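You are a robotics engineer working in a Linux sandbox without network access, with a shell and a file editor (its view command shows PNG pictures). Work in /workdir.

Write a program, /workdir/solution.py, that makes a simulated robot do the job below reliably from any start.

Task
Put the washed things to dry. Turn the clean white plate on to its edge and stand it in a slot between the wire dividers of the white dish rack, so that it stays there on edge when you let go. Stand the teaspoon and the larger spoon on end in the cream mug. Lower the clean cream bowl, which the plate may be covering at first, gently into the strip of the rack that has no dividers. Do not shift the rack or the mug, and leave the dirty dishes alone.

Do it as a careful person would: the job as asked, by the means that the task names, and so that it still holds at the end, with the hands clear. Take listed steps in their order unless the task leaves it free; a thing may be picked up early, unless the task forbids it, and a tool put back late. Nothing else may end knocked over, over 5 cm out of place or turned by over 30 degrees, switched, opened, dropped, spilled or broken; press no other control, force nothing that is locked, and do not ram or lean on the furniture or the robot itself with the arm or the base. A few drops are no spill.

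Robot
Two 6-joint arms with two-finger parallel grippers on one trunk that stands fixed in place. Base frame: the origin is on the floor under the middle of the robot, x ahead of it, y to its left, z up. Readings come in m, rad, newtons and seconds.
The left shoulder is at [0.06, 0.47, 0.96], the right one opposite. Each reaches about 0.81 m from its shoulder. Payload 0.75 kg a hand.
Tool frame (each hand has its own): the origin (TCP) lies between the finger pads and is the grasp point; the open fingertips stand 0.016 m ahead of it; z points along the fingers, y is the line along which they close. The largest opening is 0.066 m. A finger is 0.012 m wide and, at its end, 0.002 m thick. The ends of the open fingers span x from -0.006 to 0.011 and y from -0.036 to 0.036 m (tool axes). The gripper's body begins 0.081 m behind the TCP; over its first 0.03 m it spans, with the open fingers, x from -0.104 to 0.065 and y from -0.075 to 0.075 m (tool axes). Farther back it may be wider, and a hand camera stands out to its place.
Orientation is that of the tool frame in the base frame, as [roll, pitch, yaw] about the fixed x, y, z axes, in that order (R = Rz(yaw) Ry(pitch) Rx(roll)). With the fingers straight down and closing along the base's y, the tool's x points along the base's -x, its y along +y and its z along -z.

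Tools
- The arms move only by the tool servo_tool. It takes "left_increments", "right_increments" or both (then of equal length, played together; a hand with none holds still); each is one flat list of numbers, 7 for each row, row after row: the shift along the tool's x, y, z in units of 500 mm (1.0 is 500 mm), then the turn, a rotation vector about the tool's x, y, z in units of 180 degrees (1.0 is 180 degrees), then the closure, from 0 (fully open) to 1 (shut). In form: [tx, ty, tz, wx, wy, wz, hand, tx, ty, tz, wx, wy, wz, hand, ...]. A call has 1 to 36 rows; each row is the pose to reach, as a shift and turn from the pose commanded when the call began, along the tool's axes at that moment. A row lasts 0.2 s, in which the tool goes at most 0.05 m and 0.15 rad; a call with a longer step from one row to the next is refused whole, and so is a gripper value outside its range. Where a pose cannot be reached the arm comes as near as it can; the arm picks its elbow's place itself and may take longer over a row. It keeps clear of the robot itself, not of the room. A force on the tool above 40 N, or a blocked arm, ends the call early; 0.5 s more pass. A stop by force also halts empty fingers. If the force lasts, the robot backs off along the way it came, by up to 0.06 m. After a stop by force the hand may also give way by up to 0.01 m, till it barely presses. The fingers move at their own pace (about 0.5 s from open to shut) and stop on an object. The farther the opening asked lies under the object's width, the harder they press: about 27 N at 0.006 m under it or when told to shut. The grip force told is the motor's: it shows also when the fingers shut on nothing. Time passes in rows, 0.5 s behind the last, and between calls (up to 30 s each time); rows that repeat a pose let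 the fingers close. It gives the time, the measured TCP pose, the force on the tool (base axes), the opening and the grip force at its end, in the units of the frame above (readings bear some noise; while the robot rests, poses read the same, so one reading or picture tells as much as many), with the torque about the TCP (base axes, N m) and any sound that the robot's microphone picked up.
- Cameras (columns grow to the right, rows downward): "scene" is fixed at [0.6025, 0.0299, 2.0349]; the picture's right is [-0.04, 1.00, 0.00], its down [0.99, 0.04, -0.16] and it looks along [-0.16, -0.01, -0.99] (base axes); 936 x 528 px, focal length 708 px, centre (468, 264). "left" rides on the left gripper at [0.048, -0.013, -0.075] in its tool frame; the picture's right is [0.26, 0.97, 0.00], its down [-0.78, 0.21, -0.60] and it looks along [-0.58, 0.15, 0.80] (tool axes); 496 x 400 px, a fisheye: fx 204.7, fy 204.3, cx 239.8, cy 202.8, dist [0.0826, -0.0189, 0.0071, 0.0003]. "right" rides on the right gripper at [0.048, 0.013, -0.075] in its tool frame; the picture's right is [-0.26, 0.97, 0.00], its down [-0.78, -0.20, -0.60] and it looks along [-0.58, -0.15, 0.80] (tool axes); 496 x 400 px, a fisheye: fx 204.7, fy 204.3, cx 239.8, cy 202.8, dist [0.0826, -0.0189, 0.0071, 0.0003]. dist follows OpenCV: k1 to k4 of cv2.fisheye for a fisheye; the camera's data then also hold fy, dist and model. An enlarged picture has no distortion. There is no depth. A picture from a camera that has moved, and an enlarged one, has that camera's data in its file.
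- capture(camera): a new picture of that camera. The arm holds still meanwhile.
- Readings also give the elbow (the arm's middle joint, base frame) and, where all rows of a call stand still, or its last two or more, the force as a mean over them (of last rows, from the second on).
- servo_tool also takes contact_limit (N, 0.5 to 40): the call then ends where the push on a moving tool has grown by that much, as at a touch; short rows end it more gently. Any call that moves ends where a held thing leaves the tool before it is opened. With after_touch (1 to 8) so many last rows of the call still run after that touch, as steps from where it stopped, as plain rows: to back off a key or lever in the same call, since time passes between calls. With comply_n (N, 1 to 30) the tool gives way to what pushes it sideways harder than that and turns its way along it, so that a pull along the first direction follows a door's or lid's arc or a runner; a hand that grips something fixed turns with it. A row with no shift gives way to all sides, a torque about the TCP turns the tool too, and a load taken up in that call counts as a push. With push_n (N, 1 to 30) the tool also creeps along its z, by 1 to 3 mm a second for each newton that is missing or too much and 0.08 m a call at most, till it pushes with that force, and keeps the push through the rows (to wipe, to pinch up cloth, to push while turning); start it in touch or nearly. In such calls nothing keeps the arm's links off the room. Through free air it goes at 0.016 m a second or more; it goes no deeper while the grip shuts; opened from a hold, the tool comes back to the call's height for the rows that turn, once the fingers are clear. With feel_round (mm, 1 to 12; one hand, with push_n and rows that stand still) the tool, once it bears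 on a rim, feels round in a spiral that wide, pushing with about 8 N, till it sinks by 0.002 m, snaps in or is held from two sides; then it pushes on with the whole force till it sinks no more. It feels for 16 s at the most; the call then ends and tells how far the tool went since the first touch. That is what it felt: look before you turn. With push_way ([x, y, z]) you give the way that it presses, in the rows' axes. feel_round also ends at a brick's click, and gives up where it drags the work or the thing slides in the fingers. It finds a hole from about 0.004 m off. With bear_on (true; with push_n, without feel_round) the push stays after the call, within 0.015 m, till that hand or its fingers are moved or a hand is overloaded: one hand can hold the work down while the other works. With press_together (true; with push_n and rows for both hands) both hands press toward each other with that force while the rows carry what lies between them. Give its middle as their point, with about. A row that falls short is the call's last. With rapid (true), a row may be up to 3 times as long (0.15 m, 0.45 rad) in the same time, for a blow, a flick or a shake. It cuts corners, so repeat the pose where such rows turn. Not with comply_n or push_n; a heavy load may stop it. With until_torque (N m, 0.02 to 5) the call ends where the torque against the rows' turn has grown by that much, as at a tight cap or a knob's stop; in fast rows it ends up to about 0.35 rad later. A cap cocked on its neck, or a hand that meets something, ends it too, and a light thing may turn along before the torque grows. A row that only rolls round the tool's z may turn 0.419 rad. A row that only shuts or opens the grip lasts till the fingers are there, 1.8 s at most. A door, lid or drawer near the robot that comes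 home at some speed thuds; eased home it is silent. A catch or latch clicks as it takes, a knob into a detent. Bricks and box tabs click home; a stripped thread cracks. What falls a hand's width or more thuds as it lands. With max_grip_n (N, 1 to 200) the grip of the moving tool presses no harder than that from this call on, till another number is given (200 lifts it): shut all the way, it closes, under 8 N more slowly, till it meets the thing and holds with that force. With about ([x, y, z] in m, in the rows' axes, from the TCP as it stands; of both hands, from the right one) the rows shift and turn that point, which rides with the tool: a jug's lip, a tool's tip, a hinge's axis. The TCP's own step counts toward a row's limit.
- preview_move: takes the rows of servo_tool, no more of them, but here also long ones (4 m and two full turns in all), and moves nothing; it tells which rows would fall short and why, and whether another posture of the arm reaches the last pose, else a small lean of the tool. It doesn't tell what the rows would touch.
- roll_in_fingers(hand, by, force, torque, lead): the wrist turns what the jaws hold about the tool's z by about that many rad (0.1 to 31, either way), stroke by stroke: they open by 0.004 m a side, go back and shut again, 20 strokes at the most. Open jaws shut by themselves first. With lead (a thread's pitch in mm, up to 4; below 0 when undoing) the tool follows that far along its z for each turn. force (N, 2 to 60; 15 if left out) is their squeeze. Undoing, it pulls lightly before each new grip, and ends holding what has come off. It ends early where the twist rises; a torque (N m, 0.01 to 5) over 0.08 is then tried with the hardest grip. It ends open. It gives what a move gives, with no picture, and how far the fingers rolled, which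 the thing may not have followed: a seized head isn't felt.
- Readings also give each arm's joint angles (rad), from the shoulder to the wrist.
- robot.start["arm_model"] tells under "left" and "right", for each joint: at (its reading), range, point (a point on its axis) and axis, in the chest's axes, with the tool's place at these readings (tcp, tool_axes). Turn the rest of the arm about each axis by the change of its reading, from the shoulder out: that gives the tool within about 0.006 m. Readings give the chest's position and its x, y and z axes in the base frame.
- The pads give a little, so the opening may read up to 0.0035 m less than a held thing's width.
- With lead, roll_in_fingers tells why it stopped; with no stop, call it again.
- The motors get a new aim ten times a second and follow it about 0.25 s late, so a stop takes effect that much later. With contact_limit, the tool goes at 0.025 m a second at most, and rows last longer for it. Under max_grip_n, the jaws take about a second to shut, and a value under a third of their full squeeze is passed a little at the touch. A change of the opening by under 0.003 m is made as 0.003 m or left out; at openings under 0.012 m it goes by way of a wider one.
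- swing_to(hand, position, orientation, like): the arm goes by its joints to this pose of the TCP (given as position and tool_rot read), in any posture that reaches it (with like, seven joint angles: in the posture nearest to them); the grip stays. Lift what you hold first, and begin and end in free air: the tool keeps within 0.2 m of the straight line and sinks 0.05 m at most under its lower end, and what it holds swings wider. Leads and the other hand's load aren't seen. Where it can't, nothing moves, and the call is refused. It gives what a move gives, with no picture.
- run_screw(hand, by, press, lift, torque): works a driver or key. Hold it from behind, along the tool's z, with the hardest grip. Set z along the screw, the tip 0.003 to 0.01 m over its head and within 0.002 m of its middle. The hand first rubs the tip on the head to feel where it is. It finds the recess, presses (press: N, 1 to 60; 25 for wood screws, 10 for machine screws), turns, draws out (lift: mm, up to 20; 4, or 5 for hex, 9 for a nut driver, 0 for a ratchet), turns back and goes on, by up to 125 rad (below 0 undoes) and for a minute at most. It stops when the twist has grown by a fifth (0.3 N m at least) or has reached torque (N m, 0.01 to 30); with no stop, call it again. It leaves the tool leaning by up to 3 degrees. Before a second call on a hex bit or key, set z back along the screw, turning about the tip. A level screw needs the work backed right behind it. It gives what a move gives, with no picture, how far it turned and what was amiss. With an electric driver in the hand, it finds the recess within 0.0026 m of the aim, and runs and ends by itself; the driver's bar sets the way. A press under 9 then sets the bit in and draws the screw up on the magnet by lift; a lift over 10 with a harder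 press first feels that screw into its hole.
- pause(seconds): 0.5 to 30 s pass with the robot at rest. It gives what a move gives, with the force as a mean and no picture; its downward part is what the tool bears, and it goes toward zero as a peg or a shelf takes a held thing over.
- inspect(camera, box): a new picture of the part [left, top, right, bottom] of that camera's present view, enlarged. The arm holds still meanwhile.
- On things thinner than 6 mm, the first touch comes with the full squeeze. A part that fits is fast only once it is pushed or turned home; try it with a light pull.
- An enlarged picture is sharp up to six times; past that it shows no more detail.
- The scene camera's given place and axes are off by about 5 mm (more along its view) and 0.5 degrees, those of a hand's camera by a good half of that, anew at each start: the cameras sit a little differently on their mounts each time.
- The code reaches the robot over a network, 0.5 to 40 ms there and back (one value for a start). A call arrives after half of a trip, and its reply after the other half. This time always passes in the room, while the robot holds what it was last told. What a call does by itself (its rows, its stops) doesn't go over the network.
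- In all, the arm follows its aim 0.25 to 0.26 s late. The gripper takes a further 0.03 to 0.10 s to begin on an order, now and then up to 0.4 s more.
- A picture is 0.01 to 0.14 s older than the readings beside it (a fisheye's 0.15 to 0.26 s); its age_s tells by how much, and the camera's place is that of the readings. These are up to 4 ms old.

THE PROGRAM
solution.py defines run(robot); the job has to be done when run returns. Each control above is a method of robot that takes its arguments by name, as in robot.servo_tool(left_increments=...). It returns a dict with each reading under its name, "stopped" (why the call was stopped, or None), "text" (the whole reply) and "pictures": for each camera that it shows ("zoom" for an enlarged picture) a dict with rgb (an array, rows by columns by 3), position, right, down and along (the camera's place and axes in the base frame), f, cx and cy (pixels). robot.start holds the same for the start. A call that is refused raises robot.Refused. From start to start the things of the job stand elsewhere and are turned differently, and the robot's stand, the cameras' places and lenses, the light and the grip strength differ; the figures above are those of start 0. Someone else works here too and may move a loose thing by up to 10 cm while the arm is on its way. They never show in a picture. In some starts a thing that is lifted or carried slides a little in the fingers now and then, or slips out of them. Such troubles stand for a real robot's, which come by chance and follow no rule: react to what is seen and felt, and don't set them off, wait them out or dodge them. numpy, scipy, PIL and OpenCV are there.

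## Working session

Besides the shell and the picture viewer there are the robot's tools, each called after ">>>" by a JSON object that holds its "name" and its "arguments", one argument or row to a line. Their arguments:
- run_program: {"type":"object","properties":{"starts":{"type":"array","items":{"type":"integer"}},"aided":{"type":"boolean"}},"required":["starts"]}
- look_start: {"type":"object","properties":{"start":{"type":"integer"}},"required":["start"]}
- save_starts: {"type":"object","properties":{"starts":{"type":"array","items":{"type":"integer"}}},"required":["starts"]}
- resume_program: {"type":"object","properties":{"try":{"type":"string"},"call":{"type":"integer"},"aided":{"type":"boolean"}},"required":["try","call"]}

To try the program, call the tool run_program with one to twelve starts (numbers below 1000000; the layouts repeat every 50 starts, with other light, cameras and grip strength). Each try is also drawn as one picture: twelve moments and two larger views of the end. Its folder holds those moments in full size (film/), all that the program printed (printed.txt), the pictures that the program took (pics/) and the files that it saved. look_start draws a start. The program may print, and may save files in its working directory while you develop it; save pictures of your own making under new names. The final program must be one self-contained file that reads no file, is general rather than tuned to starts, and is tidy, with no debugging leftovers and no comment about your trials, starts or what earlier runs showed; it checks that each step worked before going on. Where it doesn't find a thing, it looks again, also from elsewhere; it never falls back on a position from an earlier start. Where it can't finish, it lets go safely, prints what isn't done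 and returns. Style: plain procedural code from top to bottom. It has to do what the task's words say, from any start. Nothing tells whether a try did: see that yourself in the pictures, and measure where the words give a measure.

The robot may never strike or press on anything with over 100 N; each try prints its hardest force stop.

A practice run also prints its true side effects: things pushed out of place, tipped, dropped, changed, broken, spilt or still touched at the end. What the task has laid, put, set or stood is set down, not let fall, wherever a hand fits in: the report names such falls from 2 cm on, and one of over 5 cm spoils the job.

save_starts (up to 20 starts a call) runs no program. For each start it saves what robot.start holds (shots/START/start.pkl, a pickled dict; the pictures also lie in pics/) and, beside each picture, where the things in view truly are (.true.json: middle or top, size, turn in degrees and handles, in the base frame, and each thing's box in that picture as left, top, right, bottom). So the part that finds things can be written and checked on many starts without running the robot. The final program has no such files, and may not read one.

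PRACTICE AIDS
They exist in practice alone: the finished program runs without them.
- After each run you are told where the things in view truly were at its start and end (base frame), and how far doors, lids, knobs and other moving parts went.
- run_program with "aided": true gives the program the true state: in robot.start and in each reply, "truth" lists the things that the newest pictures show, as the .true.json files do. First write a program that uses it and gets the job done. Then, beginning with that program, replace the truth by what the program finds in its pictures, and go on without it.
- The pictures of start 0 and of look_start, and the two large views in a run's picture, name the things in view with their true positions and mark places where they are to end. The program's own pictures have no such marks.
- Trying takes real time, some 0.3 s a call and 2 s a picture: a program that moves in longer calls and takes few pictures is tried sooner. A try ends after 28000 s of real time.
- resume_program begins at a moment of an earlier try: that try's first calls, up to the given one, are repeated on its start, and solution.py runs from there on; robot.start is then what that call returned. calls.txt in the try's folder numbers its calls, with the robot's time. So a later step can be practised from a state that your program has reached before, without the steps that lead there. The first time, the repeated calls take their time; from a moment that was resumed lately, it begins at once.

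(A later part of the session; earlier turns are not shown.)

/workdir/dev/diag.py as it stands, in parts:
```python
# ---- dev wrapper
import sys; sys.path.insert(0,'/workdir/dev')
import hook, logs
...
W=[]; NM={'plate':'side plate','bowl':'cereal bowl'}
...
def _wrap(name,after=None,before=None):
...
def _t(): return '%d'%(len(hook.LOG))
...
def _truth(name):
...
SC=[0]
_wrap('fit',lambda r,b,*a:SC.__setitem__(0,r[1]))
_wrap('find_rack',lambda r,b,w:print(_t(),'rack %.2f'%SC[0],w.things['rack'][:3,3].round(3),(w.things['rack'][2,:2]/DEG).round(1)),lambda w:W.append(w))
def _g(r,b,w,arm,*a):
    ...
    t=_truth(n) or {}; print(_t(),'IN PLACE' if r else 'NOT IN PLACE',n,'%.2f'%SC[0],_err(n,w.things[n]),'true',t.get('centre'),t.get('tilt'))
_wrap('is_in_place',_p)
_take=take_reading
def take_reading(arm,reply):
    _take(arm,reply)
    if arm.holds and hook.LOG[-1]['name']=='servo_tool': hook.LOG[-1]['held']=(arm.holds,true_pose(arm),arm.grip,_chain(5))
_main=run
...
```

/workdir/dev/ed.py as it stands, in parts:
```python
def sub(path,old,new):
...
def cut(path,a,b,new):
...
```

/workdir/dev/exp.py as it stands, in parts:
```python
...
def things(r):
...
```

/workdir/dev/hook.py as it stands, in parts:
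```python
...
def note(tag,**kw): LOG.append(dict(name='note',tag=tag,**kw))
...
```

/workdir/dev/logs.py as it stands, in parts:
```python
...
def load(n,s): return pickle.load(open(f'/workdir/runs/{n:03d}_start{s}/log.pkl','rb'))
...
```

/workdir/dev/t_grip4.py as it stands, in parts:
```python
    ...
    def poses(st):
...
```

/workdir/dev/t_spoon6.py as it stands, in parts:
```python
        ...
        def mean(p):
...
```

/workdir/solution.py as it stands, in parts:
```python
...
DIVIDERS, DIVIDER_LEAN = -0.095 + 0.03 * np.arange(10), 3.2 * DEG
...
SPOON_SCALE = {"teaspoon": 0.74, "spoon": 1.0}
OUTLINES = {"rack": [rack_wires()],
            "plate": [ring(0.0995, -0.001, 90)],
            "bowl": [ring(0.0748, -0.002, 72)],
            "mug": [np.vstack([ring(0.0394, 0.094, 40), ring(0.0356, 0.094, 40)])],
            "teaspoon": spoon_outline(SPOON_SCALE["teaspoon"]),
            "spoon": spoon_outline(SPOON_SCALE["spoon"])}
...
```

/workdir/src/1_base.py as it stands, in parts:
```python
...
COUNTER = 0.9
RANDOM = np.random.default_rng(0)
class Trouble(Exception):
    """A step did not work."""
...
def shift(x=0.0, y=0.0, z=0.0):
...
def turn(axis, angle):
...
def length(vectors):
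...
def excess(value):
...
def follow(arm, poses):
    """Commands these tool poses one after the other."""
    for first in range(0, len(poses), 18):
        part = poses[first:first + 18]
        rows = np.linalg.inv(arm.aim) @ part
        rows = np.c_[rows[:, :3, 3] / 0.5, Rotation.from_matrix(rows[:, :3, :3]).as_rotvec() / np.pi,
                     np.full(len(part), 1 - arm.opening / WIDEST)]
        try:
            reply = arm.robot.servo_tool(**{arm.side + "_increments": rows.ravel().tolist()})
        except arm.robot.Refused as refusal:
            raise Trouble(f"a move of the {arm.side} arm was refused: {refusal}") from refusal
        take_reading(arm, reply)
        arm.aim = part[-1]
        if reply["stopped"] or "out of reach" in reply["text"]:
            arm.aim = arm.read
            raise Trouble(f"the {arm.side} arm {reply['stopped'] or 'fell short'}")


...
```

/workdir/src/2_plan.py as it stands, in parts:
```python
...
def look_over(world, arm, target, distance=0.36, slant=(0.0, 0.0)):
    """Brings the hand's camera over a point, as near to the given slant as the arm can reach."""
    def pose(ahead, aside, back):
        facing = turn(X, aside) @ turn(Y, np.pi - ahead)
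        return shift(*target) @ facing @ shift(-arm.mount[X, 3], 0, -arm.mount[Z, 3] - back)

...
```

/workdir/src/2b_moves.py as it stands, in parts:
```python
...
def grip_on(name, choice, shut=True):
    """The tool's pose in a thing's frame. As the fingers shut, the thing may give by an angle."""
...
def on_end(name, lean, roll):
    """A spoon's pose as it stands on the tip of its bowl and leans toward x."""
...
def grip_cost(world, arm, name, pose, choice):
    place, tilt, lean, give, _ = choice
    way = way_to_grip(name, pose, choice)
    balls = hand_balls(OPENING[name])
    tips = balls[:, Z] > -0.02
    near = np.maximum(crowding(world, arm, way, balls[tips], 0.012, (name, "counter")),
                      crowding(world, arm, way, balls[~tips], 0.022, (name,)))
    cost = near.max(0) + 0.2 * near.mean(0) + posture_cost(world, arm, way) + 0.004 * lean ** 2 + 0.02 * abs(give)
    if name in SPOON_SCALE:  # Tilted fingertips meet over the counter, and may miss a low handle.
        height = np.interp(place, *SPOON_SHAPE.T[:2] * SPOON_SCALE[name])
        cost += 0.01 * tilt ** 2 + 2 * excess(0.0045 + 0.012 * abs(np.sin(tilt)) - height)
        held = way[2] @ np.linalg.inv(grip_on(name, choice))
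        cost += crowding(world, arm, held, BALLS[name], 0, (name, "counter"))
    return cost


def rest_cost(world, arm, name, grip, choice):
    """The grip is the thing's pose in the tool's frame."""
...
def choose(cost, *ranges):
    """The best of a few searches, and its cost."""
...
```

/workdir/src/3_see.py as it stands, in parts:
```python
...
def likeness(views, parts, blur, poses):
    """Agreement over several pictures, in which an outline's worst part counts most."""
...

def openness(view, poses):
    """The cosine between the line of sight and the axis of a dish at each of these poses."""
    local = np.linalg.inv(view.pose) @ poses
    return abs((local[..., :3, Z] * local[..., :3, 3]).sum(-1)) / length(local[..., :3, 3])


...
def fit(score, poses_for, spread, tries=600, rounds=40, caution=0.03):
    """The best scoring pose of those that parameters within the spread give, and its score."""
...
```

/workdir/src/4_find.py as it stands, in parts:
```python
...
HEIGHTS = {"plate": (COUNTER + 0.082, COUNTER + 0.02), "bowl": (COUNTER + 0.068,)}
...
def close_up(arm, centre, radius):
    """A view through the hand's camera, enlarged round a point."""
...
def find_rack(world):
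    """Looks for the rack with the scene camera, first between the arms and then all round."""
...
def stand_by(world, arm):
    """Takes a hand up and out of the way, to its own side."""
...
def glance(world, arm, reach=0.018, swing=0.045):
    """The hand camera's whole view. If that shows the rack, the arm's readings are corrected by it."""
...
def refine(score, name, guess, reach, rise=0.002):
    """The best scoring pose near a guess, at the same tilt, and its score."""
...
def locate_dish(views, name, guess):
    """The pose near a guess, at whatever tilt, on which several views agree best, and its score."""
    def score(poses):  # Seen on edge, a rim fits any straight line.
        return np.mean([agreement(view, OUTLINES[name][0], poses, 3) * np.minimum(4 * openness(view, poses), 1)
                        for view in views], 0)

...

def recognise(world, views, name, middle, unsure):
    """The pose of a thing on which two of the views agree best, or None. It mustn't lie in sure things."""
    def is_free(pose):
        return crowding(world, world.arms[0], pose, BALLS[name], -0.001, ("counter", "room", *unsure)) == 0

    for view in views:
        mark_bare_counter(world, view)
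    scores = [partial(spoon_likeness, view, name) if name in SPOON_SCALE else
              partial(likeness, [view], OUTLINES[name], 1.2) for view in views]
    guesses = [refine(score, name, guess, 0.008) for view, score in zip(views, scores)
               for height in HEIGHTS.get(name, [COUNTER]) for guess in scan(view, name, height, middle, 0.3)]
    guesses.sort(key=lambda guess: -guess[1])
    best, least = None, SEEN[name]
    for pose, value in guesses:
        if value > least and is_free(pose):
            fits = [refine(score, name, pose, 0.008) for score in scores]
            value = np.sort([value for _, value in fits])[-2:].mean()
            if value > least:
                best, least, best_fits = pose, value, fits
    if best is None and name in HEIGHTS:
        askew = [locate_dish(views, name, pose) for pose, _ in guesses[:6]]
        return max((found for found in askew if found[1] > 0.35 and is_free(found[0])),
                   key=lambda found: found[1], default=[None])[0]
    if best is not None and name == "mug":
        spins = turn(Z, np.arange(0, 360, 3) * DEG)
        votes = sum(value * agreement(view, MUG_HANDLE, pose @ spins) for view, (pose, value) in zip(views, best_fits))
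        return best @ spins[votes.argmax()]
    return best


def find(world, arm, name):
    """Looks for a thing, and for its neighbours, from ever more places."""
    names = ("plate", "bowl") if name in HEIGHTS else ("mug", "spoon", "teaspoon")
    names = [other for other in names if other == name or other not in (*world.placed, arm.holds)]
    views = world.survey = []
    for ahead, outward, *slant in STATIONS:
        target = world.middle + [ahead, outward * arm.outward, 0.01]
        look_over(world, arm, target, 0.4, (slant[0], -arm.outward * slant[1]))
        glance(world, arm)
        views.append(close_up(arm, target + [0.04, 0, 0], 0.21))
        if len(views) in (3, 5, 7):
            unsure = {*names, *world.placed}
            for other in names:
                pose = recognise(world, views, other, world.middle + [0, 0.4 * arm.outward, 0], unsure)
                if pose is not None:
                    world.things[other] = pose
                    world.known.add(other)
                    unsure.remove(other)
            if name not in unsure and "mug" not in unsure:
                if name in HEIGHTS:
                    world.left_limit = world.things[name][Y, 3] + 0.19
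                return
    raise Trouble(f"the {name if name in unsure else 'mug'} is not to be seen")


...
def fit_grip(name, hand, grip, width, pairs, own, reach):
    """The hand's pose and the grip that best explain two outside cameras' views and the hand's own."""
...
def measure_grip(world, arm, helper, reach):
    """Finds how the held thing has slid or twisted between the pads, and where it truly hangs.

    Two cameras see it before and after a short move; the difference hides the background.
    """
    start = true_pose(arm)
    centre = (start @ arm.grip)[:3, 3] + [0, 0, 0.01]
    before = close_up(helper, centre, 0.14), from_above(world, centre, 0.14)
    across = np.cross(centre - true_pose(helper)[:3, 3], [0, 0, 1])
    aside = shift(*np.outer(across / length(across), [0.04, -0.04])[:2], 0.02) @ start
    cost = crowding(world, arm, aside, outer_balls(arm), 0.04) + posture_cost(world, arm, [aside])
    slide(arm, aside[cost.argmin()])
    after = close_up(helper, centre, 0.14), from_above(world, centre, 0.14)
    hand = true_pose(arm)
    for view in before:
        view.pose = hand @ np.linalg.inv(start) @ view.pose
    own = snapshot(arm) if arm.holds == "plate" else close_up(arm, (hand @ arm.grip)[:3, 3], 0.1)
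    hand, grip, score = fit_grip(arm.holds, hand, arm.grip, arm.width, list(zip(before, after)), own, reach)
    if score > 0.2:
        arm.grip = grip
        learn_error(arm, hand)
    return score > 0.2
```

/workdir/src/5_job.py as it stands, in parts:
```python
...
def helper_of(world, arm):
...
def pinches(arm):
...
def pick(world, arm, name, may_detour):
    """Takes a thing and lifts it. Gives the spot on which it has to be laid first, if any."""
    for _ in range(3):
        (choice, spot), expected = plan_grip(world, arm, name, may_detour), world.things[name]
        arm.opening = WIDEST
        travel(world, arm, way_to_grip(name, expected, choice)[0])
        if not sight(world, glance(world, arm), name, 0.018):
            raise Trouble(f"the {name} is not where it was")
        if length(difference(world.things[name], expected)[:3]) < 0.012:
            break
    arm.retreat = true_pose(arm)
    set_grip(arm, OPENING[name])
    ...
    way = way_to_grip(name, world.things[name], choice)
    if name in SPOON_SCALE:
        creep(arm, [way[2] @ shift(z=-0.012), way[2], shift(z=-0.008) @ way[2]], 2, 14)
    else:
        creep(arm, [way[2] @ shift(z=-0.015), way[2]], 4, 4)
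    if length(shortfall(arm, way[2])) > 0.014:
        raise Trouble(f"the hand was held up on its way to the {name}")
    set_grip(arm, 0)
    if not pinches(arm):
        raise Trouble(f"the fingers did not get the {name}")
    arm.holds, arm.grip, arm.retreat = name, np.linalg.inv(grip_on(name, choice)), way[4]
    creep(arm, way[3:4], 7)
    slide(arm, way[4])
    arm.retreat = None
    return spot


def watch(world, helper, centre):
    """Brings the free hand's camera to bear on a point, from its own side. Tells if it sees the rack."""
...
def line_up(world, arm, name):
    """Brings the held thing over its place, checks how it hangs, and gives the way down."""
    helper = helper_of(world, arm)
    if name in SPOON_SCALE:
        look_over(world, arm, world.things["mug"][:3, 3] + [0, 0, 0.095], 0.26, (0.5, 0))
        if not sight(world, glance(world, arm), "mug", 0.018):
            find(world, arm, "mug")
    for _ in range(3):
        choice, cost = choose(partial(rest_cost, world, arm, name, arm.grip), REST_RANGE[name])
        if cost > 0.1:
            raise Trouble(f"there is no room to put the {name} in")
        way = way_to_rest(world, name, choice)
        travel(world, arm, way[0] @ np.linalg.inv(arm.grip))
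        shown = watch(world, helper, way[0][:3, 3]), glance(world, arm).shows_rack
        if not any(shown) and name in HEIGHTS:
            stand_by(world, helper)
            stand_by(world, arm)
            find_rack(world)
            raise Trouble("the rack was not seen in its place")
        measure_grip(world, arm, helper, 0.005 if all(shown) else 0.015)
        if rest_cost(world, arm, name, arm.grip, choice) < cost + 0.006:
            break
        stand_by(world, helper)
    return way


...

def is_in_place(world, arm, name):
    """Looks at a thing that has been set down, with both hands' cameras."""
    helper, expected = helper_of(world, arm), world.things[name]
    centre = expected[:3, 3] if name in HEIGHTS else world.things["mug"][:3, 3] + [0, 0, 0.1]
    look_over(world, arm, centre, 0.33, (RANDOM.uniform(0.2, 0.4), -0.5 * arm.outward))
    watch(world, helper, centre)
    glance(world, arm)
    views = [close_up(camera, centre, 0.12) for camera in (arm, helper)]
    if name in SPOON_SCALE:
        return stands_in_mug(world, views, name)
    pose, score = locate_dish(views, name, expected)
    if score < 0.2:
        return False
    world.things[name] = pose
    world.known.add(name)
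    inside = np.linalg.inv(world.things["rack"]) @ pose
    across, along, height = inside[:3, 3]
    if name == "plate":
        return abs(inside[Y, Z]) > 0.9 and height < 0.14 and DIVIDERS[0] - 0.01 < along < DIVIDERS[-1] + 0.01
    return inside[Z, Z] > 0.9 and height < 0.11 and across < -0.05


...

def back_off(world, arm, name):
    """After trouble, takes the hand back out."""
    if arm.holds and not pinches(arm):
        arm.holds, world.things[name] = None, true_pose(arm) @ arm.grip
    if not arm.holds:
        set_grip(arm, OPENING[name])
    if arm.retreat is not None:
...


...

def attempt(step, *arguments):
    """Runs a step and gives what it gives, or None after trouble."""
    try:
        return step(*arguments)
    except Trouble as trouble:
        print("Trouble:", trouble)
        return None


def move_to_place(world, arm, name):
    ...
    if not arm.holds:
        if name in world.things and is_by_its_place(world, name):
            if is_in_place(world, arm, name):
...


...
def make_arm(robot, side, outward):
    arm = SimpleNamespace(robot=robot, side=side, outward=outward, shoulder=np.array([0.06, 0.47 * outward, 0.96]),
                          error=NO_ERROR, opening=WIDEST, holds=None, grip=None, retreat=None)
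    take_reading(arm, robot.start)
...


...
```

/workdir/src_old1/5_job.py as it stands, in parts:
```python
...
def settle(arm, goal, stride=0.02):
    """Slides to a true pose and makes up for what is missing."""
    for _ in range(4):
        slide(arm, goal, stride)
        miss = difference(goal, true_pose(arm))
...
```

View /workdir/view/a.png

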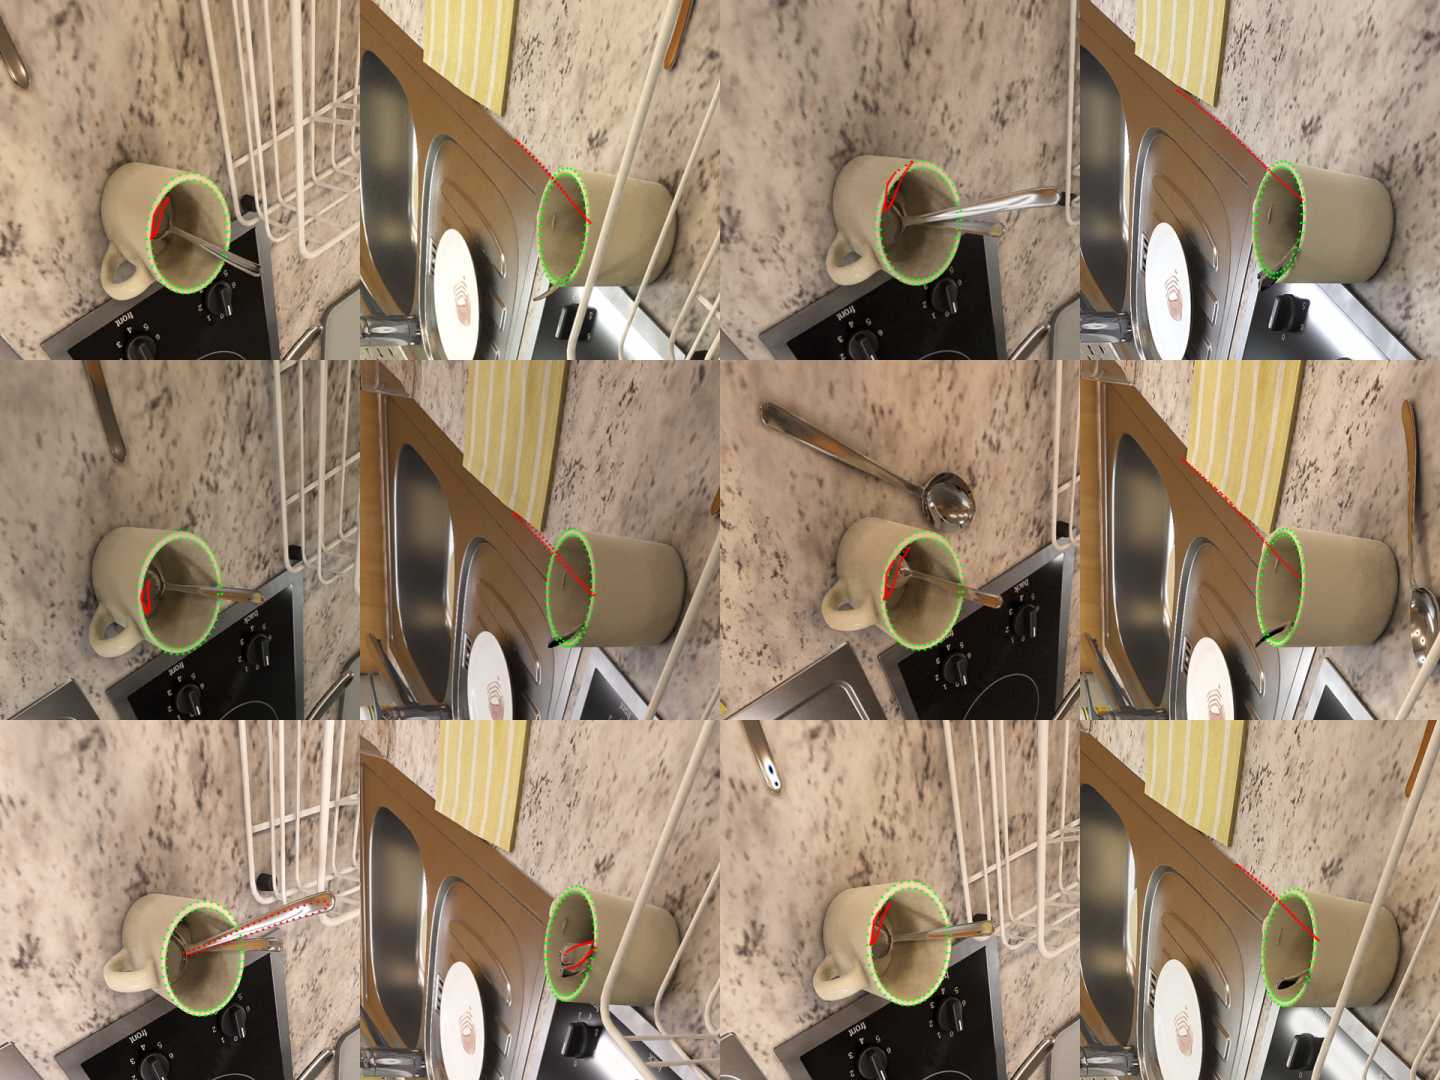

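```bash
cd /workdir && python3 - <<'E'
import sys; sys.path.insert(0,'/workdir/dev')
from ed import *
# refusals are handled in attempt()
sub('src/1_base.py','''        try:
            reply = arm.robot.servo_tool(**{arm.side + "_increments": rows.ravel().tolist()})
        except arm.robot.Refused as refusal:
            raise Trouble(f"a move of the {arm.side} arm was refused: {refusal}") from refusal
''','''        reply = arm.robot.servo_tool(**{arm.side + "_increments": rows.ravel().tolist()})
''')
sub('src/5_job.py','''def attempt(step, *arguments):
    """Runs a step and gives what it gives, or None after trouble."""
    try:
        return step(*arguments)
    except Trouble as trouble:''','''def attempt(step, world, *arguments):
    """Runs a step and gives what it gives, or None after trouble."""
    try:
        return step(world, *arguments)
    except (Trouble, world.robot.Refused) as trouble:''')
sub('src/2b_moves.py','2 * excess(0.0045 + 0.012 * abs(np.sin(tilt)) - height)','2 * excess(0.004 + 0.018 * abs(np.sin(tilt)) - height)')
sub('src/2b_moves.py','# Tilted fingertips meet over the counter, and may miss a low handle.','# Tilted fingertips hold only the spoon\'s high, narrow neck.')
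sub('src/3_see.py','''def openness(view, poses):
    """The cosine between the line of sight and the axis of a dish at each of these poses."""
    local = np.linalg.inv(view.pose) @ poses
    return abs((local[..., :3, Z] * local[..., :3, 3]).sum(-1)) / length(local[..., :3, 3])''','''def facing(view, poses, axis):
    """The cosine between the line of sight and an axis of each of these poses."""
    local = np.linalg.inv(view.pose) @ poses
    return abs((local[..., :3, axis] * local[..., :3, 3]).sum(-1)) / length(local[..., :3, 3])''')
sub('src/4_find.py','openness(view, poses)','facing(view, poses, Z)')
sub('src/2_plan.py','''        facing = turn(X, aside) @ turn(Y, np.pi - ahead)
        return shift(*target) @ facing @ shift(''','''        pointing = turn(X, aside) @ turn(Y, np.pi - ahead)
        return shift(*target) @ pointing @ shift(''')
s=open('src/2b_moves.py').read().replace('facing','way_round'); open('src/2b_moves.py','w').write(s)
sub('src/4_find.py','''                    world.known.add(other)
''','')
sub('src/4_find.py','''            if name not in unsure and "mug" not in unsure:
''','''            if name not in unsure and "mug" not in unsure:
                world.known |= set(names) - unsure
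''')
sub('src/4_find.py','''def recognise(''','''def locate_spoon(views, name, mug):
    """The pose of a spoon that leans in the mug on which several views agree best, and its score."""
    handle = OUTLINES[name][0]
    along = handle[:, 0, X] / SPOON_SCALE[name]
    parts = [handle[along < -0.055], handle[(along >= -0.055) & (along < -0.015)]]

    def leaning(step):
        spin, skew, lean, roll, rise = step
        on_rim = mug @ turn(Z, spin) @ shift(0.031, 0, 0.095) @ turn(Z, skew)
        return on_rim @ shift(-0.087 * np.tan(0.5 + lean), 0, rise - 0.085) @ on_end(name, 0.5 + lean, roll)

    def score(poses):  # Seen end on, a handle fits anything.
        weights = [np.minimum(8 * (1 - facing(view, poses, X)), 1) for view in views]
        return np.mean([weight * likeness([view], parts, 2, poses) for view, weight in zip(views, weights)], 0)

    return fit(score, leaning, [4, 0.6, 0.25, 2.5, 0.012], 40000, 100)


def recognise(''')
sub('src/4_find.py','fit_grip(arm.holds, hand, arm.grip, arm.width','fit_grip(arm.holds, hand, arm.first_grip, arm.width')
cut('src/5_job.py','def is_in_place(','def back_off(','''def is_in_rack(world, arm, name):
    """Looks at a dish that has been set down, with both hands' cameras."""
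    for each in world.arms:
        stand_by(world, each)
    find_rack(world)  # It may have rocked under the load.
    helper, centre = helper_of(world, arm), world.things[name][:3, 3]
    look_over(world, arm, centre, 0.33, (RANDOM.uniform(0.2, 0.4), -0.5 * arm.outward))
    watch(world, helper, centre)
    glance(world, arm)
    pose, score = locate_dish([close_up(camera, centre, 0.12) for camera in (arm, helper)], name, world.things[name])
    if score < 0.2:
        return False
    world.things[name] = pose
    world.known.add(name)
    inside = np.linalg.inv(world.things["rack"]) @ pose
    across, along, height = inside[:3, 3]
    if name == "plate":
        return abs(inside[Y, Z]) > 0.9 and height < 0.14 and DIVIDERS[0] - 0.01 < along < DIVIDERS[-1] + 0.01
    return inside[Z, Z] > 0.9 and height < 0.11 and across < -0.05


def is_in_mug(world, arm, name):
    """Looks from three sides for a spoon's handle that leans on the mug's rim."""
    mug, views = world.things["mug"], []
    centre = mug[:3, 3] + [0, 0, 0.115]
    for ahead, outward in ((0.1, 0.7), (0.7, 0.1), (0.1, -0.3)):
        look_over(world, arm, centre, 0.28, (ahead + RANDOM.uniform(-0.1, 0.1), -outward * arm.outward))
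        view = close_up(arm, centre, 0.11)
        seen, _ = refine(partial(likeness, [view], OUTLINES["mug"], 1.2), "mug", mug, 0.025)
        view.pose = mug @ np.linalg.inv(seen) @ view.pose
        views.append(view)
    pose, score = locate_spoon(views, name, mug)
    if score > 0.25:
        world.things[name] = pose
    return score > 0.25


def is_in_place(world, arm, name):
    return is_in_rack(world, arm, name) if name in HEIGHTS else is_in_mug(world, arm, name)


def is_by_its_place(world, name):
    """Tells if a thing was last known to be in or near the rack or the mug, and off the counter."""
    place = "rack" if name in HEIGHTS else "mug"
    if not {name, place} <= set(world.things):
        return False
    x, y, z = (np.linalg.inv(world.things[place]) @ world.things[name])[:3, 3]
    return abs(x) < 0.15 and abs(y) < 0.2 and z > 0.04


''')
sub('src/5_job.py','if name in world.things and is_by_its_place(world, name):','if is_by_its_place(world, name):')
sub('src/5_job.py','''    if not pinches(arm):
        raise Trouble(f"the fingers did not get the {name}")
    arm.holds, arm.grip, arm.retreat = name, np.linalg.inv(grip_on(name, choice)), way[4]
''','''    if not pinches(arm) or name in SPOON_SCALE and arm.width < 0.003:
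        raise Trouble(f"the fingers did not get a good hold of the {name}")
    arm.holds, arm.retreat = name, way[4]
    arm.grip = arm.first_grip = np.linalg.inv(grip_on(name, choice))
    if name == "plate" and "bowl" not in world.known and world.things[name][Z, 3] > COUNTER + 0.06:
        world.things["bowl"] = shift(z=-0.014) @ world.things[name]  # That is what it has been lying on.
''')
sub('src/5_job.py','''    for _ in range(3):
        choice, cost = choose(partial(rest_cost''','''    for _ in range(4):
        choice, cost = choose(partial(rest_cost''')
sub('src/5_job.py','''        measure_grip(world, arm, helper, 0.005 if all(shown) else 0.015)
        if rest_cost(world, arm, name, arm.grip, choice) < cost + 0.006:
            break
        stand_by(world, helper)
    return way
''','''        measured = measure_grip(world, arm, helper, 0.005 if all(shown) else 0.015)
        if measured and rest_cost(world, arm, name, arm.grip, choice) < cost + 0.006:
            return way
        stand_by(world, helper)
    raise Trouble(f"the {name} could not be lined up")
''')
sub('src/5_job.py','holds=None, grip=None, retreat=None)','holds=None, grip=None, first_grip=None, retreat=None)')
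sub('dev/diag.py',"_wrap('is_in_place',_p)","""_wrap('is_in_place',_p)
def _ls(r,b,views,name,mug):
    hook.note('locate_spoon',thing=name,views=[(v.picture,v.pose) for v in views],mug=mug,true=_truth(name),rack=W[0].things['rack'])
    if name=='teaspoon': k=SC[0]; print(_t(),' aslarge %.2f'%_locate_spoon(views,'spoon',mug)[1]); SC[0]=k
_locate_spoon=locate_spoon; _wrap('locate_spoon',_ls)""")
sub('dev/diag.py',"lambda w:W.append(w))","lambda w:W.append(w))")
E
python3 dev/build.py diag && python3 -c "import ast;ast.parse(open('solution.py').read())" && cat dev/sum.py
```

```text
"""sum.py run [starts] [-k keywords]: short digest of out.txt"""
import sys,glob,re
n=int(sys.argv[1]); a=[x for x in sys.argv[2:] if x[0].isdigit()]; kw=[x for x in sys.argv[2:] if not x[0].isdigit()] or ['Trouble','PLACE','Not put','Error','File']
for d in sorted(glob.glob(f'/workdir/runs/{n:03d}_start*'),key=lambda d:int(d.split('start')[-1])):
    s=d.split('start')[-1]
    if a and s not in a: continue
    print('==',s); last=''; t=''
    for l in open(d+'/out.txt'):
        l=re.sub(r' +',' ',l.strip()).replace('[ ','[')
        if l[:1].isdigit(): t=l.split()[0]
        if any(k in l for k in kw) or kw==['all'] and 'glance' not in l: print((l if l[:1].isdigit() else '~'+t+' '+l)[:135])
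```

>>> {"name": "run_program", "arguments": {
  "starts": [18,15,23,24,26,27],
  "aided": true
}}

```text
start 18: the program ran to its end; ended at 651 s after 510 calls; force stops 0; side effects: none; picture: runs/025_start18/film.png
truly, at the start (base frame, m): side plate middle [0.46, 0.33, 0.972], turned -90.0 degrees; dish rack top [0.433, -0.019, 0.924], turned -86.0 degrees; teaspoon middle [0.37, -0.37, 0.907], turned -180.0 degrees; spoon middle [0.309, -0.395, 0.909], turned -180.0 degrees; cereal bowl middle [0.46, 0.33, 0.934], turned -90.0 degrees; dish rack top [0.305, -0.068, 0.924], turned -86.0 degrees; spray bottle trigger middle [0.364, 0.611, 1.125], turned to -0.0 degrees (shut 0.0, open 20.0); spray bottle middle [0.4, 0.605, 1.035], turned -10.0 degrees; mug middle [0.493, -0.469, 0.947], turned 172.0 degrees; kitchen scale tare button middle [0.299, 0.715, 0.919], slid to -0.0 (shut 0.0, open 0.002); dishwasher program dial middle [0.263, -0.463, 0.782], turned to 0.0 degrees (shut 0.0, open 240.0); dishwasher power button middle [0.272, -0.405, 0.776], slid to -0.0 (shut 0.0, open 0.002); kitchen scale middle [0.385, 0.77, 0.909], turned -90.0 degrees; front ring knob middle [0.613, -0.409, 0.913], turned to 0.0 degrees (shut 0.0, open 270.0); kettle switch middle [0.596, 0.668, 0.938], turned to 0.0 degrees (shut 0.0, open 14.0); dish cloth middle [0.39, -0.797, 0.904], its own corners [[0.253, -0.68, 0.903], [0.267, -0.931, 0.904], [0.526, -0.917, 0.905], [0.509, -0.661, 0.903]], 100% lying open
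truly, at the end (base frame, m): side plate middle [0.386, 0.091, 1.013], turned -8.0 degrees; dish rack top [0.431, -0.018, 0.925], turned -86.0 degrees; teaspoon middle [0.53, -0.465, 0.968], turned -110.0 degrees; drying mug top [0.511, -0.471, 0.907], turned 172.0 degrees; spoon middle [0.537, -0.466, 0.983], turned -175.0 degrees; cereal bowl middle [0.308, -0.085, 0.954], turned -133.0 degrees; dish rack top [0.303, -0.067, 0.919], turned -86.0 degrees; spray bottle trigger middle [0.364, 0.611, 1.125], turned to -0.0 degrees (shut 0.0, open 20.0); spray bottle middle [0.4, 0.605, 1.035], turned -10.0 degrees; mug middle [0.493, -0.469, 0.947], turned 172.0 degrees; cooker hood low fan button middle [0.604, -0.479, 1.562], slid to -0.0 (shut 0.0, open 0.002); cooker hood high fan button middle [0.604, -0.514, 1.562], slid to -0.0 (shut 0.0, open 0.002)
truly, parts that move: spray bottle trigger turns from 0 (shut) to 20 (open) degrees: -0 at the start, -0 to -0 on the way, -0 at the end; kitchen scale tare button slides from 0 (shut) to 2 (open) mm: -0 at the start, -0 to -0 on the way, -0 at the end; dishwasher program dial turns from 0 (shut) to 240 (open) degrees: 0 at the start, 0 to 0 on the way, 0 at the end; dishwasher power button slides from 0 (shut) to 2 (open) mm: -0 at the start, -0 to -0 on the way, -0 at the end; front ring knob turns from 0 (shut) to 270 (open) degrees: 0 at the start, 0 to 0 on the way, 0 at the end; kettle switch turns from 0 (shut) to 14 (open) degrees: 0 at the start, 0 to 0 on the way, 0 at the end; back ring knob turns from 0 (shut) to 270 (open) degrees: 0 at the start, 0 to 0 on the way, 0 at the end; cooker hood light button slides from 0 (shut) to 2 (open) mm: -0 at the start, -0 to -0 on the way, -0 at the end

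start 15: the program ran to its end; ended at 783 s after 587 calls; force stops 0; side effects: none; picture: runs/025_start15/film.png
truly, at the start (base frame, m): side plate middle [0.46, 0.38, 0.972], turned -90.0 degrees; dish rack top [0.448, 0.04, 0.924], turned -90.0 degrees; teaspoon middle [0.357, -0.255, 0.907], turned 8.0 degrees; drying mug top [0.478, -0.418, 0.907], turned -96.0 degrees; spoon middle [0.309, -0.345, 0.909], turned -180.0 degrees; dish rack top [0.317, 0.0, 0.924], turned -90.0 degrees; mug middle [0.476, -0.436, 0.947], turned -96.0 degrees; dish rack middle [0.4, 0.0, 0.963], turned -90.0 degrees; dish cloth middle [0.39, -0.747, 0.904], its own corners [[0.253, -0.63, 0.903], [0.267, -0.881, 0.904], [0.526, -0.867, 0.905], [0.509, -0.611, 0.903]], 100% lying open; front ring knob middle [0.613, -0.359, 0.913], turned to 0.0 degrees (shut 0.0, open 270.0)
truly, at the end (base frame, m): side plate middle [0.448, 0.116, 1.02], turned -8.0 degrees; dish rack top [0.448, 0.038, 0.924], turned -90.0 degrees; teaspoon middle [0.485, -0.401, 0.969], turned -113.0 degrees; drying mug top [0.478, -0.418, 0.907], turned -96.0 degrees; spoon middle [0.317, -0.343, 0.909], turned 178.0 degrees; cereal bowl middle [0.322, -0.048, 0.958], turned 178.0 degrees; dish rack top [0.316, -0.001, 0.924], turned -90.0 degrees; mug middle [0.476, -0.436, 0.947], turned -96.0 degrees; spray bottle middle [0.4, 0.655, 1.035], turned -10.0 degrees; front ring knob middle [0.613, -0.359, 0.913], turned to 0.0 degrees (shut 0.0, open 270.0)
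truly, parts that move: front ring knob turns from 0 (shut) to 270 (open) degrees: 0 at the start, 0 to 0 on the way, 0 at the end; dishwasher program dial turns from 0 (shut) to 240 (open) degrees: 0 at the start, 0 to 0 on the way, 0 at the end; spray bottle trigger turns from 0 (shut) to 20 (open) degrees: -0 at the start, -0 to -0 on the way, -0 at the end; back ring knob turns from 0 (shut) to 270 (open) degrees: 0 at the start, 0 to 0 on the way, 0 at the end; kitchen scale tare button slides from 0 (shut) to 2 (open) mm: -0 at the start, -0 to -0 on the way, -0 at the end; top drawer slides from 0 (shut) to 475 (open) mm: 0 at the start, 0 to 0 on the way, 0 at the end; second drawer slides from 0 (shut) to 475 (open) mm: 0 at the start, 0 to 0 on the way, 0 at the end; kettle switch turns from 0 (shut) to 14 (open) degrees: 0 at the start, 0 to 0 on the way, 0 at the end

start 23: the program ran to its end; ended at 581 s after 475 calls; force stops 0; side effects: none; picture: runs/025_start23/film.png
truly, at the start (base frame, m): side plate middle [0.51, 0.43, 0.972], turned -90.0 degrees; dish rack top [0.483, 0.108, 0.924], turned -89.0 degrees; teaspoon middle [0.382, -0.388, 0.907], turned -37.0 degrees; drying mug top [0.524, -0.318, 0.907], turned -73.0 degrees; spoon middle [0.359, -0.295, 0.909], turned -180.0 degrees; cereal bowl middle [0.51, 0.43, 0.934], turned -90.0 degrees; dish rack top [0.353, 0.066, 0.924], turned -89.0 degrees; dish rack middle [0.436, 0.067, 0.963], turned -89.0 degrees; mug middle [0.529, -0.335, 0.947], turned -73.0 degrees; dish cloth middle [0.44, -0.697, 0.904], its own corners [[0.303, -0.58, 0.903], [0.317, -0.831, 0.904], [0.576, -0.817, 0.905], [0.559, -0.561, 0.903]], 100% lying open; dishwasher program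 dial middle [0.313, -0.363, 0.782], turned to 0.0 degrees (shut 0.0, open 240.0)
truly, at the end (base frame, m): side plate middle [0.477, 0.185, 1.019], turned -7.0 degrees; dish rack top [0.483, 0.108, 0.924], turned -89.0 degrees; teaspoon middle [0.528, -0.298, 0.97], turned -99.0 degrees; drying mug top [0.524, -0.318, 0.907], turned -73.0 degrees; spoon middle [0.504, -0.298, 0.984], turned -60.0 degrees; cereal bowl middle [0.362, -0.055, 0.958], turned -142.0 degrees; dish rack top [0.353, 0.066, 0.924], turned -89.0 degrees; spray bottle middle [0.45, 0.705, 1.035], turned -10.0 degrees; mug middle [0.529, -0.335, 0.947], turned -73.0 degrees; dishwasher program dial middle [0.313, -0.363, 0.782], turned to 0.0 degrees (shut 0.0, open 240.0); front ring knob middle [0.663, -0.309, 0.913], turned to 0.0 degrees (shut 0.0, open 270.0)
truly, parts that move: dishwasher program dial turns from 0 (shut) to 240 (open) degrees: 0 at the start, 0 to 0 on the way, 0 at the end; spray bottle trigger turns from 0 (shut) to 20 (open) degrees: -0 at the start, -0 to -0 on the way, -0 at the end; kitchen scale tare button slides from 0 (shut) to 2 (open) mm: -0 at the start, -0 to -0 on the way, -0 at the end; back ring knob turns from 0 (shut) to 270 (open) degrees: 0 at the start, 0 to 0 on the way, 0 at the end; front ring knob turns from 0 (shut) to 270 (open) degrees: 0 at the start, 0 to 0 on the way, 0 at the end; kettle switch turns from 0 (shut) to 14 (open) degrees: 0 at the start, 0 to 0 on the way, 0 at the end; top drawer slides from 0 (shut) to 475 (open) mm: 0 at the start, 0 to 0 on the way, 0 at the end; second drawer slides from 0 (shut) to 475 (open) mm: 0 at the start, 0 to 0 on the way, 0 at the end

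start 24: the program ran to its end; ended at 657 s after 502 calls; force stops 0; side effects: none; picture: runs/025_start24/film.png
truly, at the start (base frame, m): side plate middle [0.46, 0.38, 0.972], turned -90.0 degrees; dish rack top [0.448, 0.04, 0.924], turned -90.0 degrees; teaspoon middle [0.344, -0.46, 0.907], turned -148.0 degrees; drying mug top [0.513, -0.364, 0.907], turned -176.0 degrees; spoon middle [0.309, -0.345, 0.909], turned -180.0 degrees; dish rack top [0.317, 0.0, 0.924], turned -90.0 degrees; spray bottle middle [0.4, 0.655, 1.035], turned -10.0 degrees; mug middle [0.495, -0.365, 0.948], turned -176.0 degrees; kitchen scale tare button middle [0.299, 0.765, 0.919], slid to -0.0 (shut 0.0, open 0.002); dish cloth middle [0.39, -0.747, 0.904], its own corners [[0.253, -0.63, 0.903], [0.267, -0.881, 0.904], [0.526, -0.867, 0.905], [0.509, -0.611, 0.903]], 100% lying open; front ring knob middle [0.613, -0.359, 0.913], turned to 0.0 degrees (shut 0.0, open 270.0); kitchen scale middle [0.385, 0.82, 0.909], turned -90.0 degrees; kettle switch middle [0.596, 0.718, 0.938], turned to 0.0 degrees (shut 0.0, open 14.0)
truly, at the end (base frame, m): side plate middle [0.452, 0.115, 1.02], turned -8.0 degrees; dish rack top [0.448, 0.038, 0.924], turned -90.0 degrees; teaspoon middle [0.522, -0.343, 0.972], turned -102.0 degrees; drying mug top [0.513, -0.364, 0.907], turned -176.0 degrees; spoon middle [0.536, -0.35, 0.983], turned -143.0 degrees; cereal bowl middle [0.323, -0.057, 0.958], turned 166.0 degrees; dish rack top [0.317, -0.002, 0.924], turned -90.0 degrees; spray bottle middle [0.4, 0.655, 1.035], turned -10.0 degrees; mug middle [0.495, -0.365, 0.947], turned -176.0 degrees; front ring knob middle [0.613, -0.359, 0.913], turned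 to 0.0 degrees (shut 0.0, open 270.0); dishwasher program dial middle [0.263, -0.413, 0.782], turned to 0.0 degrees (shut 0.0, open 240.0)
truly, parts that move: kitchen scale tare button slides from 0 (shut) to 2 (open) mm: -0 at the start, -0 to -0 on the way, -0 at the end; front ring knob turns from 0 (shut) to 270 (open) degrees: 0 at the start, 0 to 0 on the way, 0 at the end; kettle switch turns from 0 (shut) to 14 (open) degrees: 0 at the start, 0 to 0 on the way, 0 at the end; dishwasher program dial turns from 0 (shut) to 240 (open) degrees: 0 at the start, 0 to 0 on the way, 0 at the end; spray bottle trigger turns from 0 (shut) to 20 (open) degrees: -0 at the start, -0 to -0 on the way, -0 at the end; back ring knob turns from 0 (shut) to 270 (open) degrees: 0 at the start, 0 to 0 on the way, 0 at the end; top drawer slides from 0 (shut) to 475 (open) mm: 0 at the start, 0 to 0 on the way, 0 at the end; second drawer slides from 0 (shut) to 475 (open) mm: 0 at the start, 0 to 0 on the way, 0 at the end

start 26: the program ran to its end; ended at 671 s after 530 calls; force stops 0; side effects: none; picture: runs/025_start26/film.png
truly, at the start (base frame, m): side plate middle [0.46, 0.38, 0.972], turned -90.0 degrees; dish rack top [0.448, 0.04, 0.924], turned -90.0 degrees; teaspoon middle [0.408, -0.446, 0.907], turned -139.0 degrees; drying mug top [0.502, -0.32, 0.907], turned 88.0 degrees; spoon middle [0.309, -0.345, 0.909], turned -180.0 degrees; dish rack top [0.317, 0.0, 0.924], turned -90.0 degrees; spray bottle trigger middle [0.364, 0.661, 1.125], turned to -0.0 degrees (shut 0.0, open 20.0); spray bottle middle [0.4, 0.655, 1.035], turned -10.0 degrees; mug middle [0.503, -0.302, 0.947], turned 88.0 degrees; kitchen scale tare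 button middle [0.299, 0.765, 0.919], slid to -0.0 (shut 0.0, open 0.002); dish cloth middle [0.39, -0.747, 0.904], its own corners [[0.253, -0.63, 0.903], [0.267, -0.881, 0.904], [0.526, -0.867, 0.905], [0.509, -0.611, 0.903]], 100% lying open; front ring knob middle [0.613, -0.359, 0.913], turned to 0.0 degrees (shut 0.0, open 270.0); kitchen scale middle [0.385, 0.82, 0.909], turned -90.0 degrees; kettle switch middle [0.596, 0.718, 0.938], turned to 0.0 degrees (shut 0.0, open 14.0)
truly, at the end (base frame, m): side plate middle [0.452, 0.116, 1.02], turned -8.0 degrees; dish rack top [0.448, 0.038, 0.924], turned -90.0 degrees; teaspoon middle [0.514, -0.294, 0.974], turned -118.0 degrees; drying mug top [0.502, -0.32, 0.907], turned 88.0 degrees; spoon middle [0.528, -0.324, 0.983], turned 177.0 degrees; cereal bowl middle [0.323, -0.055, 0.958], turned 176.0 degrees; dish rack top [0.317, -0.001, 0.924], turned -90.0 degrees; spray bottle middle [0.4, 0.655, 1.035], turned -10.0 degrees; mug middle [0.502, -0.302, 0.947], turned 88.0 degrees; front ring knob middle [0.613, -0.359, 0.913], turned to 0.0 degrees (shut 0.0, open 270.0); dishwasher program dial middle [0.263, -0.413, 0.782], turned to 0.0 degrees (shut 0.0, open 240.0)
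truly, parts that move: spray bottle trigger turns from 0 (shut) to 20 (open) degrees: -0 at the start, -0 to -0 on the way, -0 at the end; kitchen scale tare button slides from 0 (shut) to 2 (open) mm: -0 at the start, -0 to -0 on the way, -0 at the end; front ring knob turns from 0 (shut) to 270 (open) degrees: 0 at the start, 0 to 0 on the way, 0 at the end; kettle switch turns from 0 (shut) to 14 (open) degrees: 0 at the start, 0 to 0 on the way, 0 at the end; dishwasher program dial turns from 0 (shut) to 240 (open) degrees: 0 at the start, 0 to 0 on the way, 0 at the end; back ring knob turns from 0 (shut) to 270 (open) degrees: 0 at the start, 0 to 0 on the way, 0 at the end; top drawer slides from 0 (shut) to 475 (open) mm: 0 at the start, 0 to 0 on the way, 0 at the end; second drawer slides from 0 (shut) to 475 (open) mm: 0 at the start, 0 to 0 on the way, 0 at the end

start 27: the program ran to its end; ended at 1012 s after 727 calls; force stops 0; side effects: none; picture: runs/025_start27/film.png
truly, at the start (base frame, m): side plate middle [0.46, 0.38, 0.972], turned -90.0 degrees; dish rack top [0.333, -0.06, 0.924], turned 96.0 degrees; teaspoon middle [0.35, -0.417, 0.907], turned 13.0 degrees; spoon middle [0.309, -0.345, 0.909], turned -180.0 degrees; cereal bowl middle [0.46, 0.38, 0.934], turned -90.0 degrees; dish rack top [0.46, -0.006, 0.924], turned 96.0 degrees; spray bottle trigger middle [0.364, 0.661, 1.125], turned to -0.0 degrees (shut 0.0, open 20.0); spray bottle middle [0.4, 0.655, 1.035], turned -10.0 degrees; mug middle [0.5, -0.407, 0.947], turned 92.0 degrees; kitchen scale tare button middle [0.299, 0.765, 0.919], slid to -0.0 (shut 0.0, open 0.002); dish cloth middle [0.39, -0.747, 0.904], its own corners [[0.253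, -0.63, 0.903], [0.267, -0.881, 0.904], [0.526, -0.867, 0.905], [0.509, -0.611, 0.903]], 100% lying open; front ring knob middle [0.613, -0.359, 0.913], turned to 0.0 degrees (shut 0.0, open 270.0); kitchen scale middle [0.385, 0.82, 0.909], turned -90.0 degrees; kettle switch middle [0.596, 0.718, 0.938], turned to 0.0 degrees (shut 0.0, open 14.0)
truly, at the end (base frame, m): side plate middle [0.319, -0.051, 1.021], turned 14.0 degrees; dish rack top [0.332, -0.059, 0.923], turned 96.0 degrees; teaspoon middle [0.526, -0.409, 0.975], turned -89.0 degrees; drying mug top [0.501, -0.425, 0.907], turned 93.0 degrees; spoon middle [0.529, -0.432, 0.995], turned 160.0 degrees; cereal bowl middle [0.437, 0.118, 0.957], turned -145.0 degrees; dish rack top [0.458, -0.005, 0.93], turned 96.0 degrees; spray bottle trigger middle [0.364, 0.661, 1.125], turned to -0.0 degrees (shut 0.0, open 20.0); mug middle [0.5, -0.407, 0.947], turned 93.0 degrees; spray bottle middle [0.4, 0.655, 1.035], turned -10.0 degrees; front ring knob middle [0.613, -0.359, 0.913], turned to 0.0 degrees (shut 0.0, open 270.0)
truly, parts that move: spray bottle trigger turns from 0 (shut) to 20 (open) degrees: -0 at the start, -0 to -0 on the way, -0 at the end; kitchen scale tare button slides from 0 (shut) to 2 (open) mm: -0 at the start, -0 to -0 on the way, -0 at the end; front ring knob turns from 0 (shut) to 270 (open) degrees: 0 at the start, 0 to 0 on the way, 0 at the end; kettle switch turns from 0 (shut) to 14 (open) degrees: 0 at the start, 0 to 0 on the way, 0 at the end; dishwasher program dial turns from 0 (shut) to 240 (open) degrees: 0 at the start, 0 to 0 on the way, 0 at the end; back ring knob turns from 0 (shut) to 270 (open) degrees: 0 at the start, 0 to 0 on the way, 0 at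 the end; top drawer slides from 0 (shut) to 475 (open) mm: 0 at the start, 0 to 0 on the way, 0 at the end; second drawer slides from 0 (shut) to 475 (open) mm: 0 at the start, 0 to 0 on the way, 0 at the end
```

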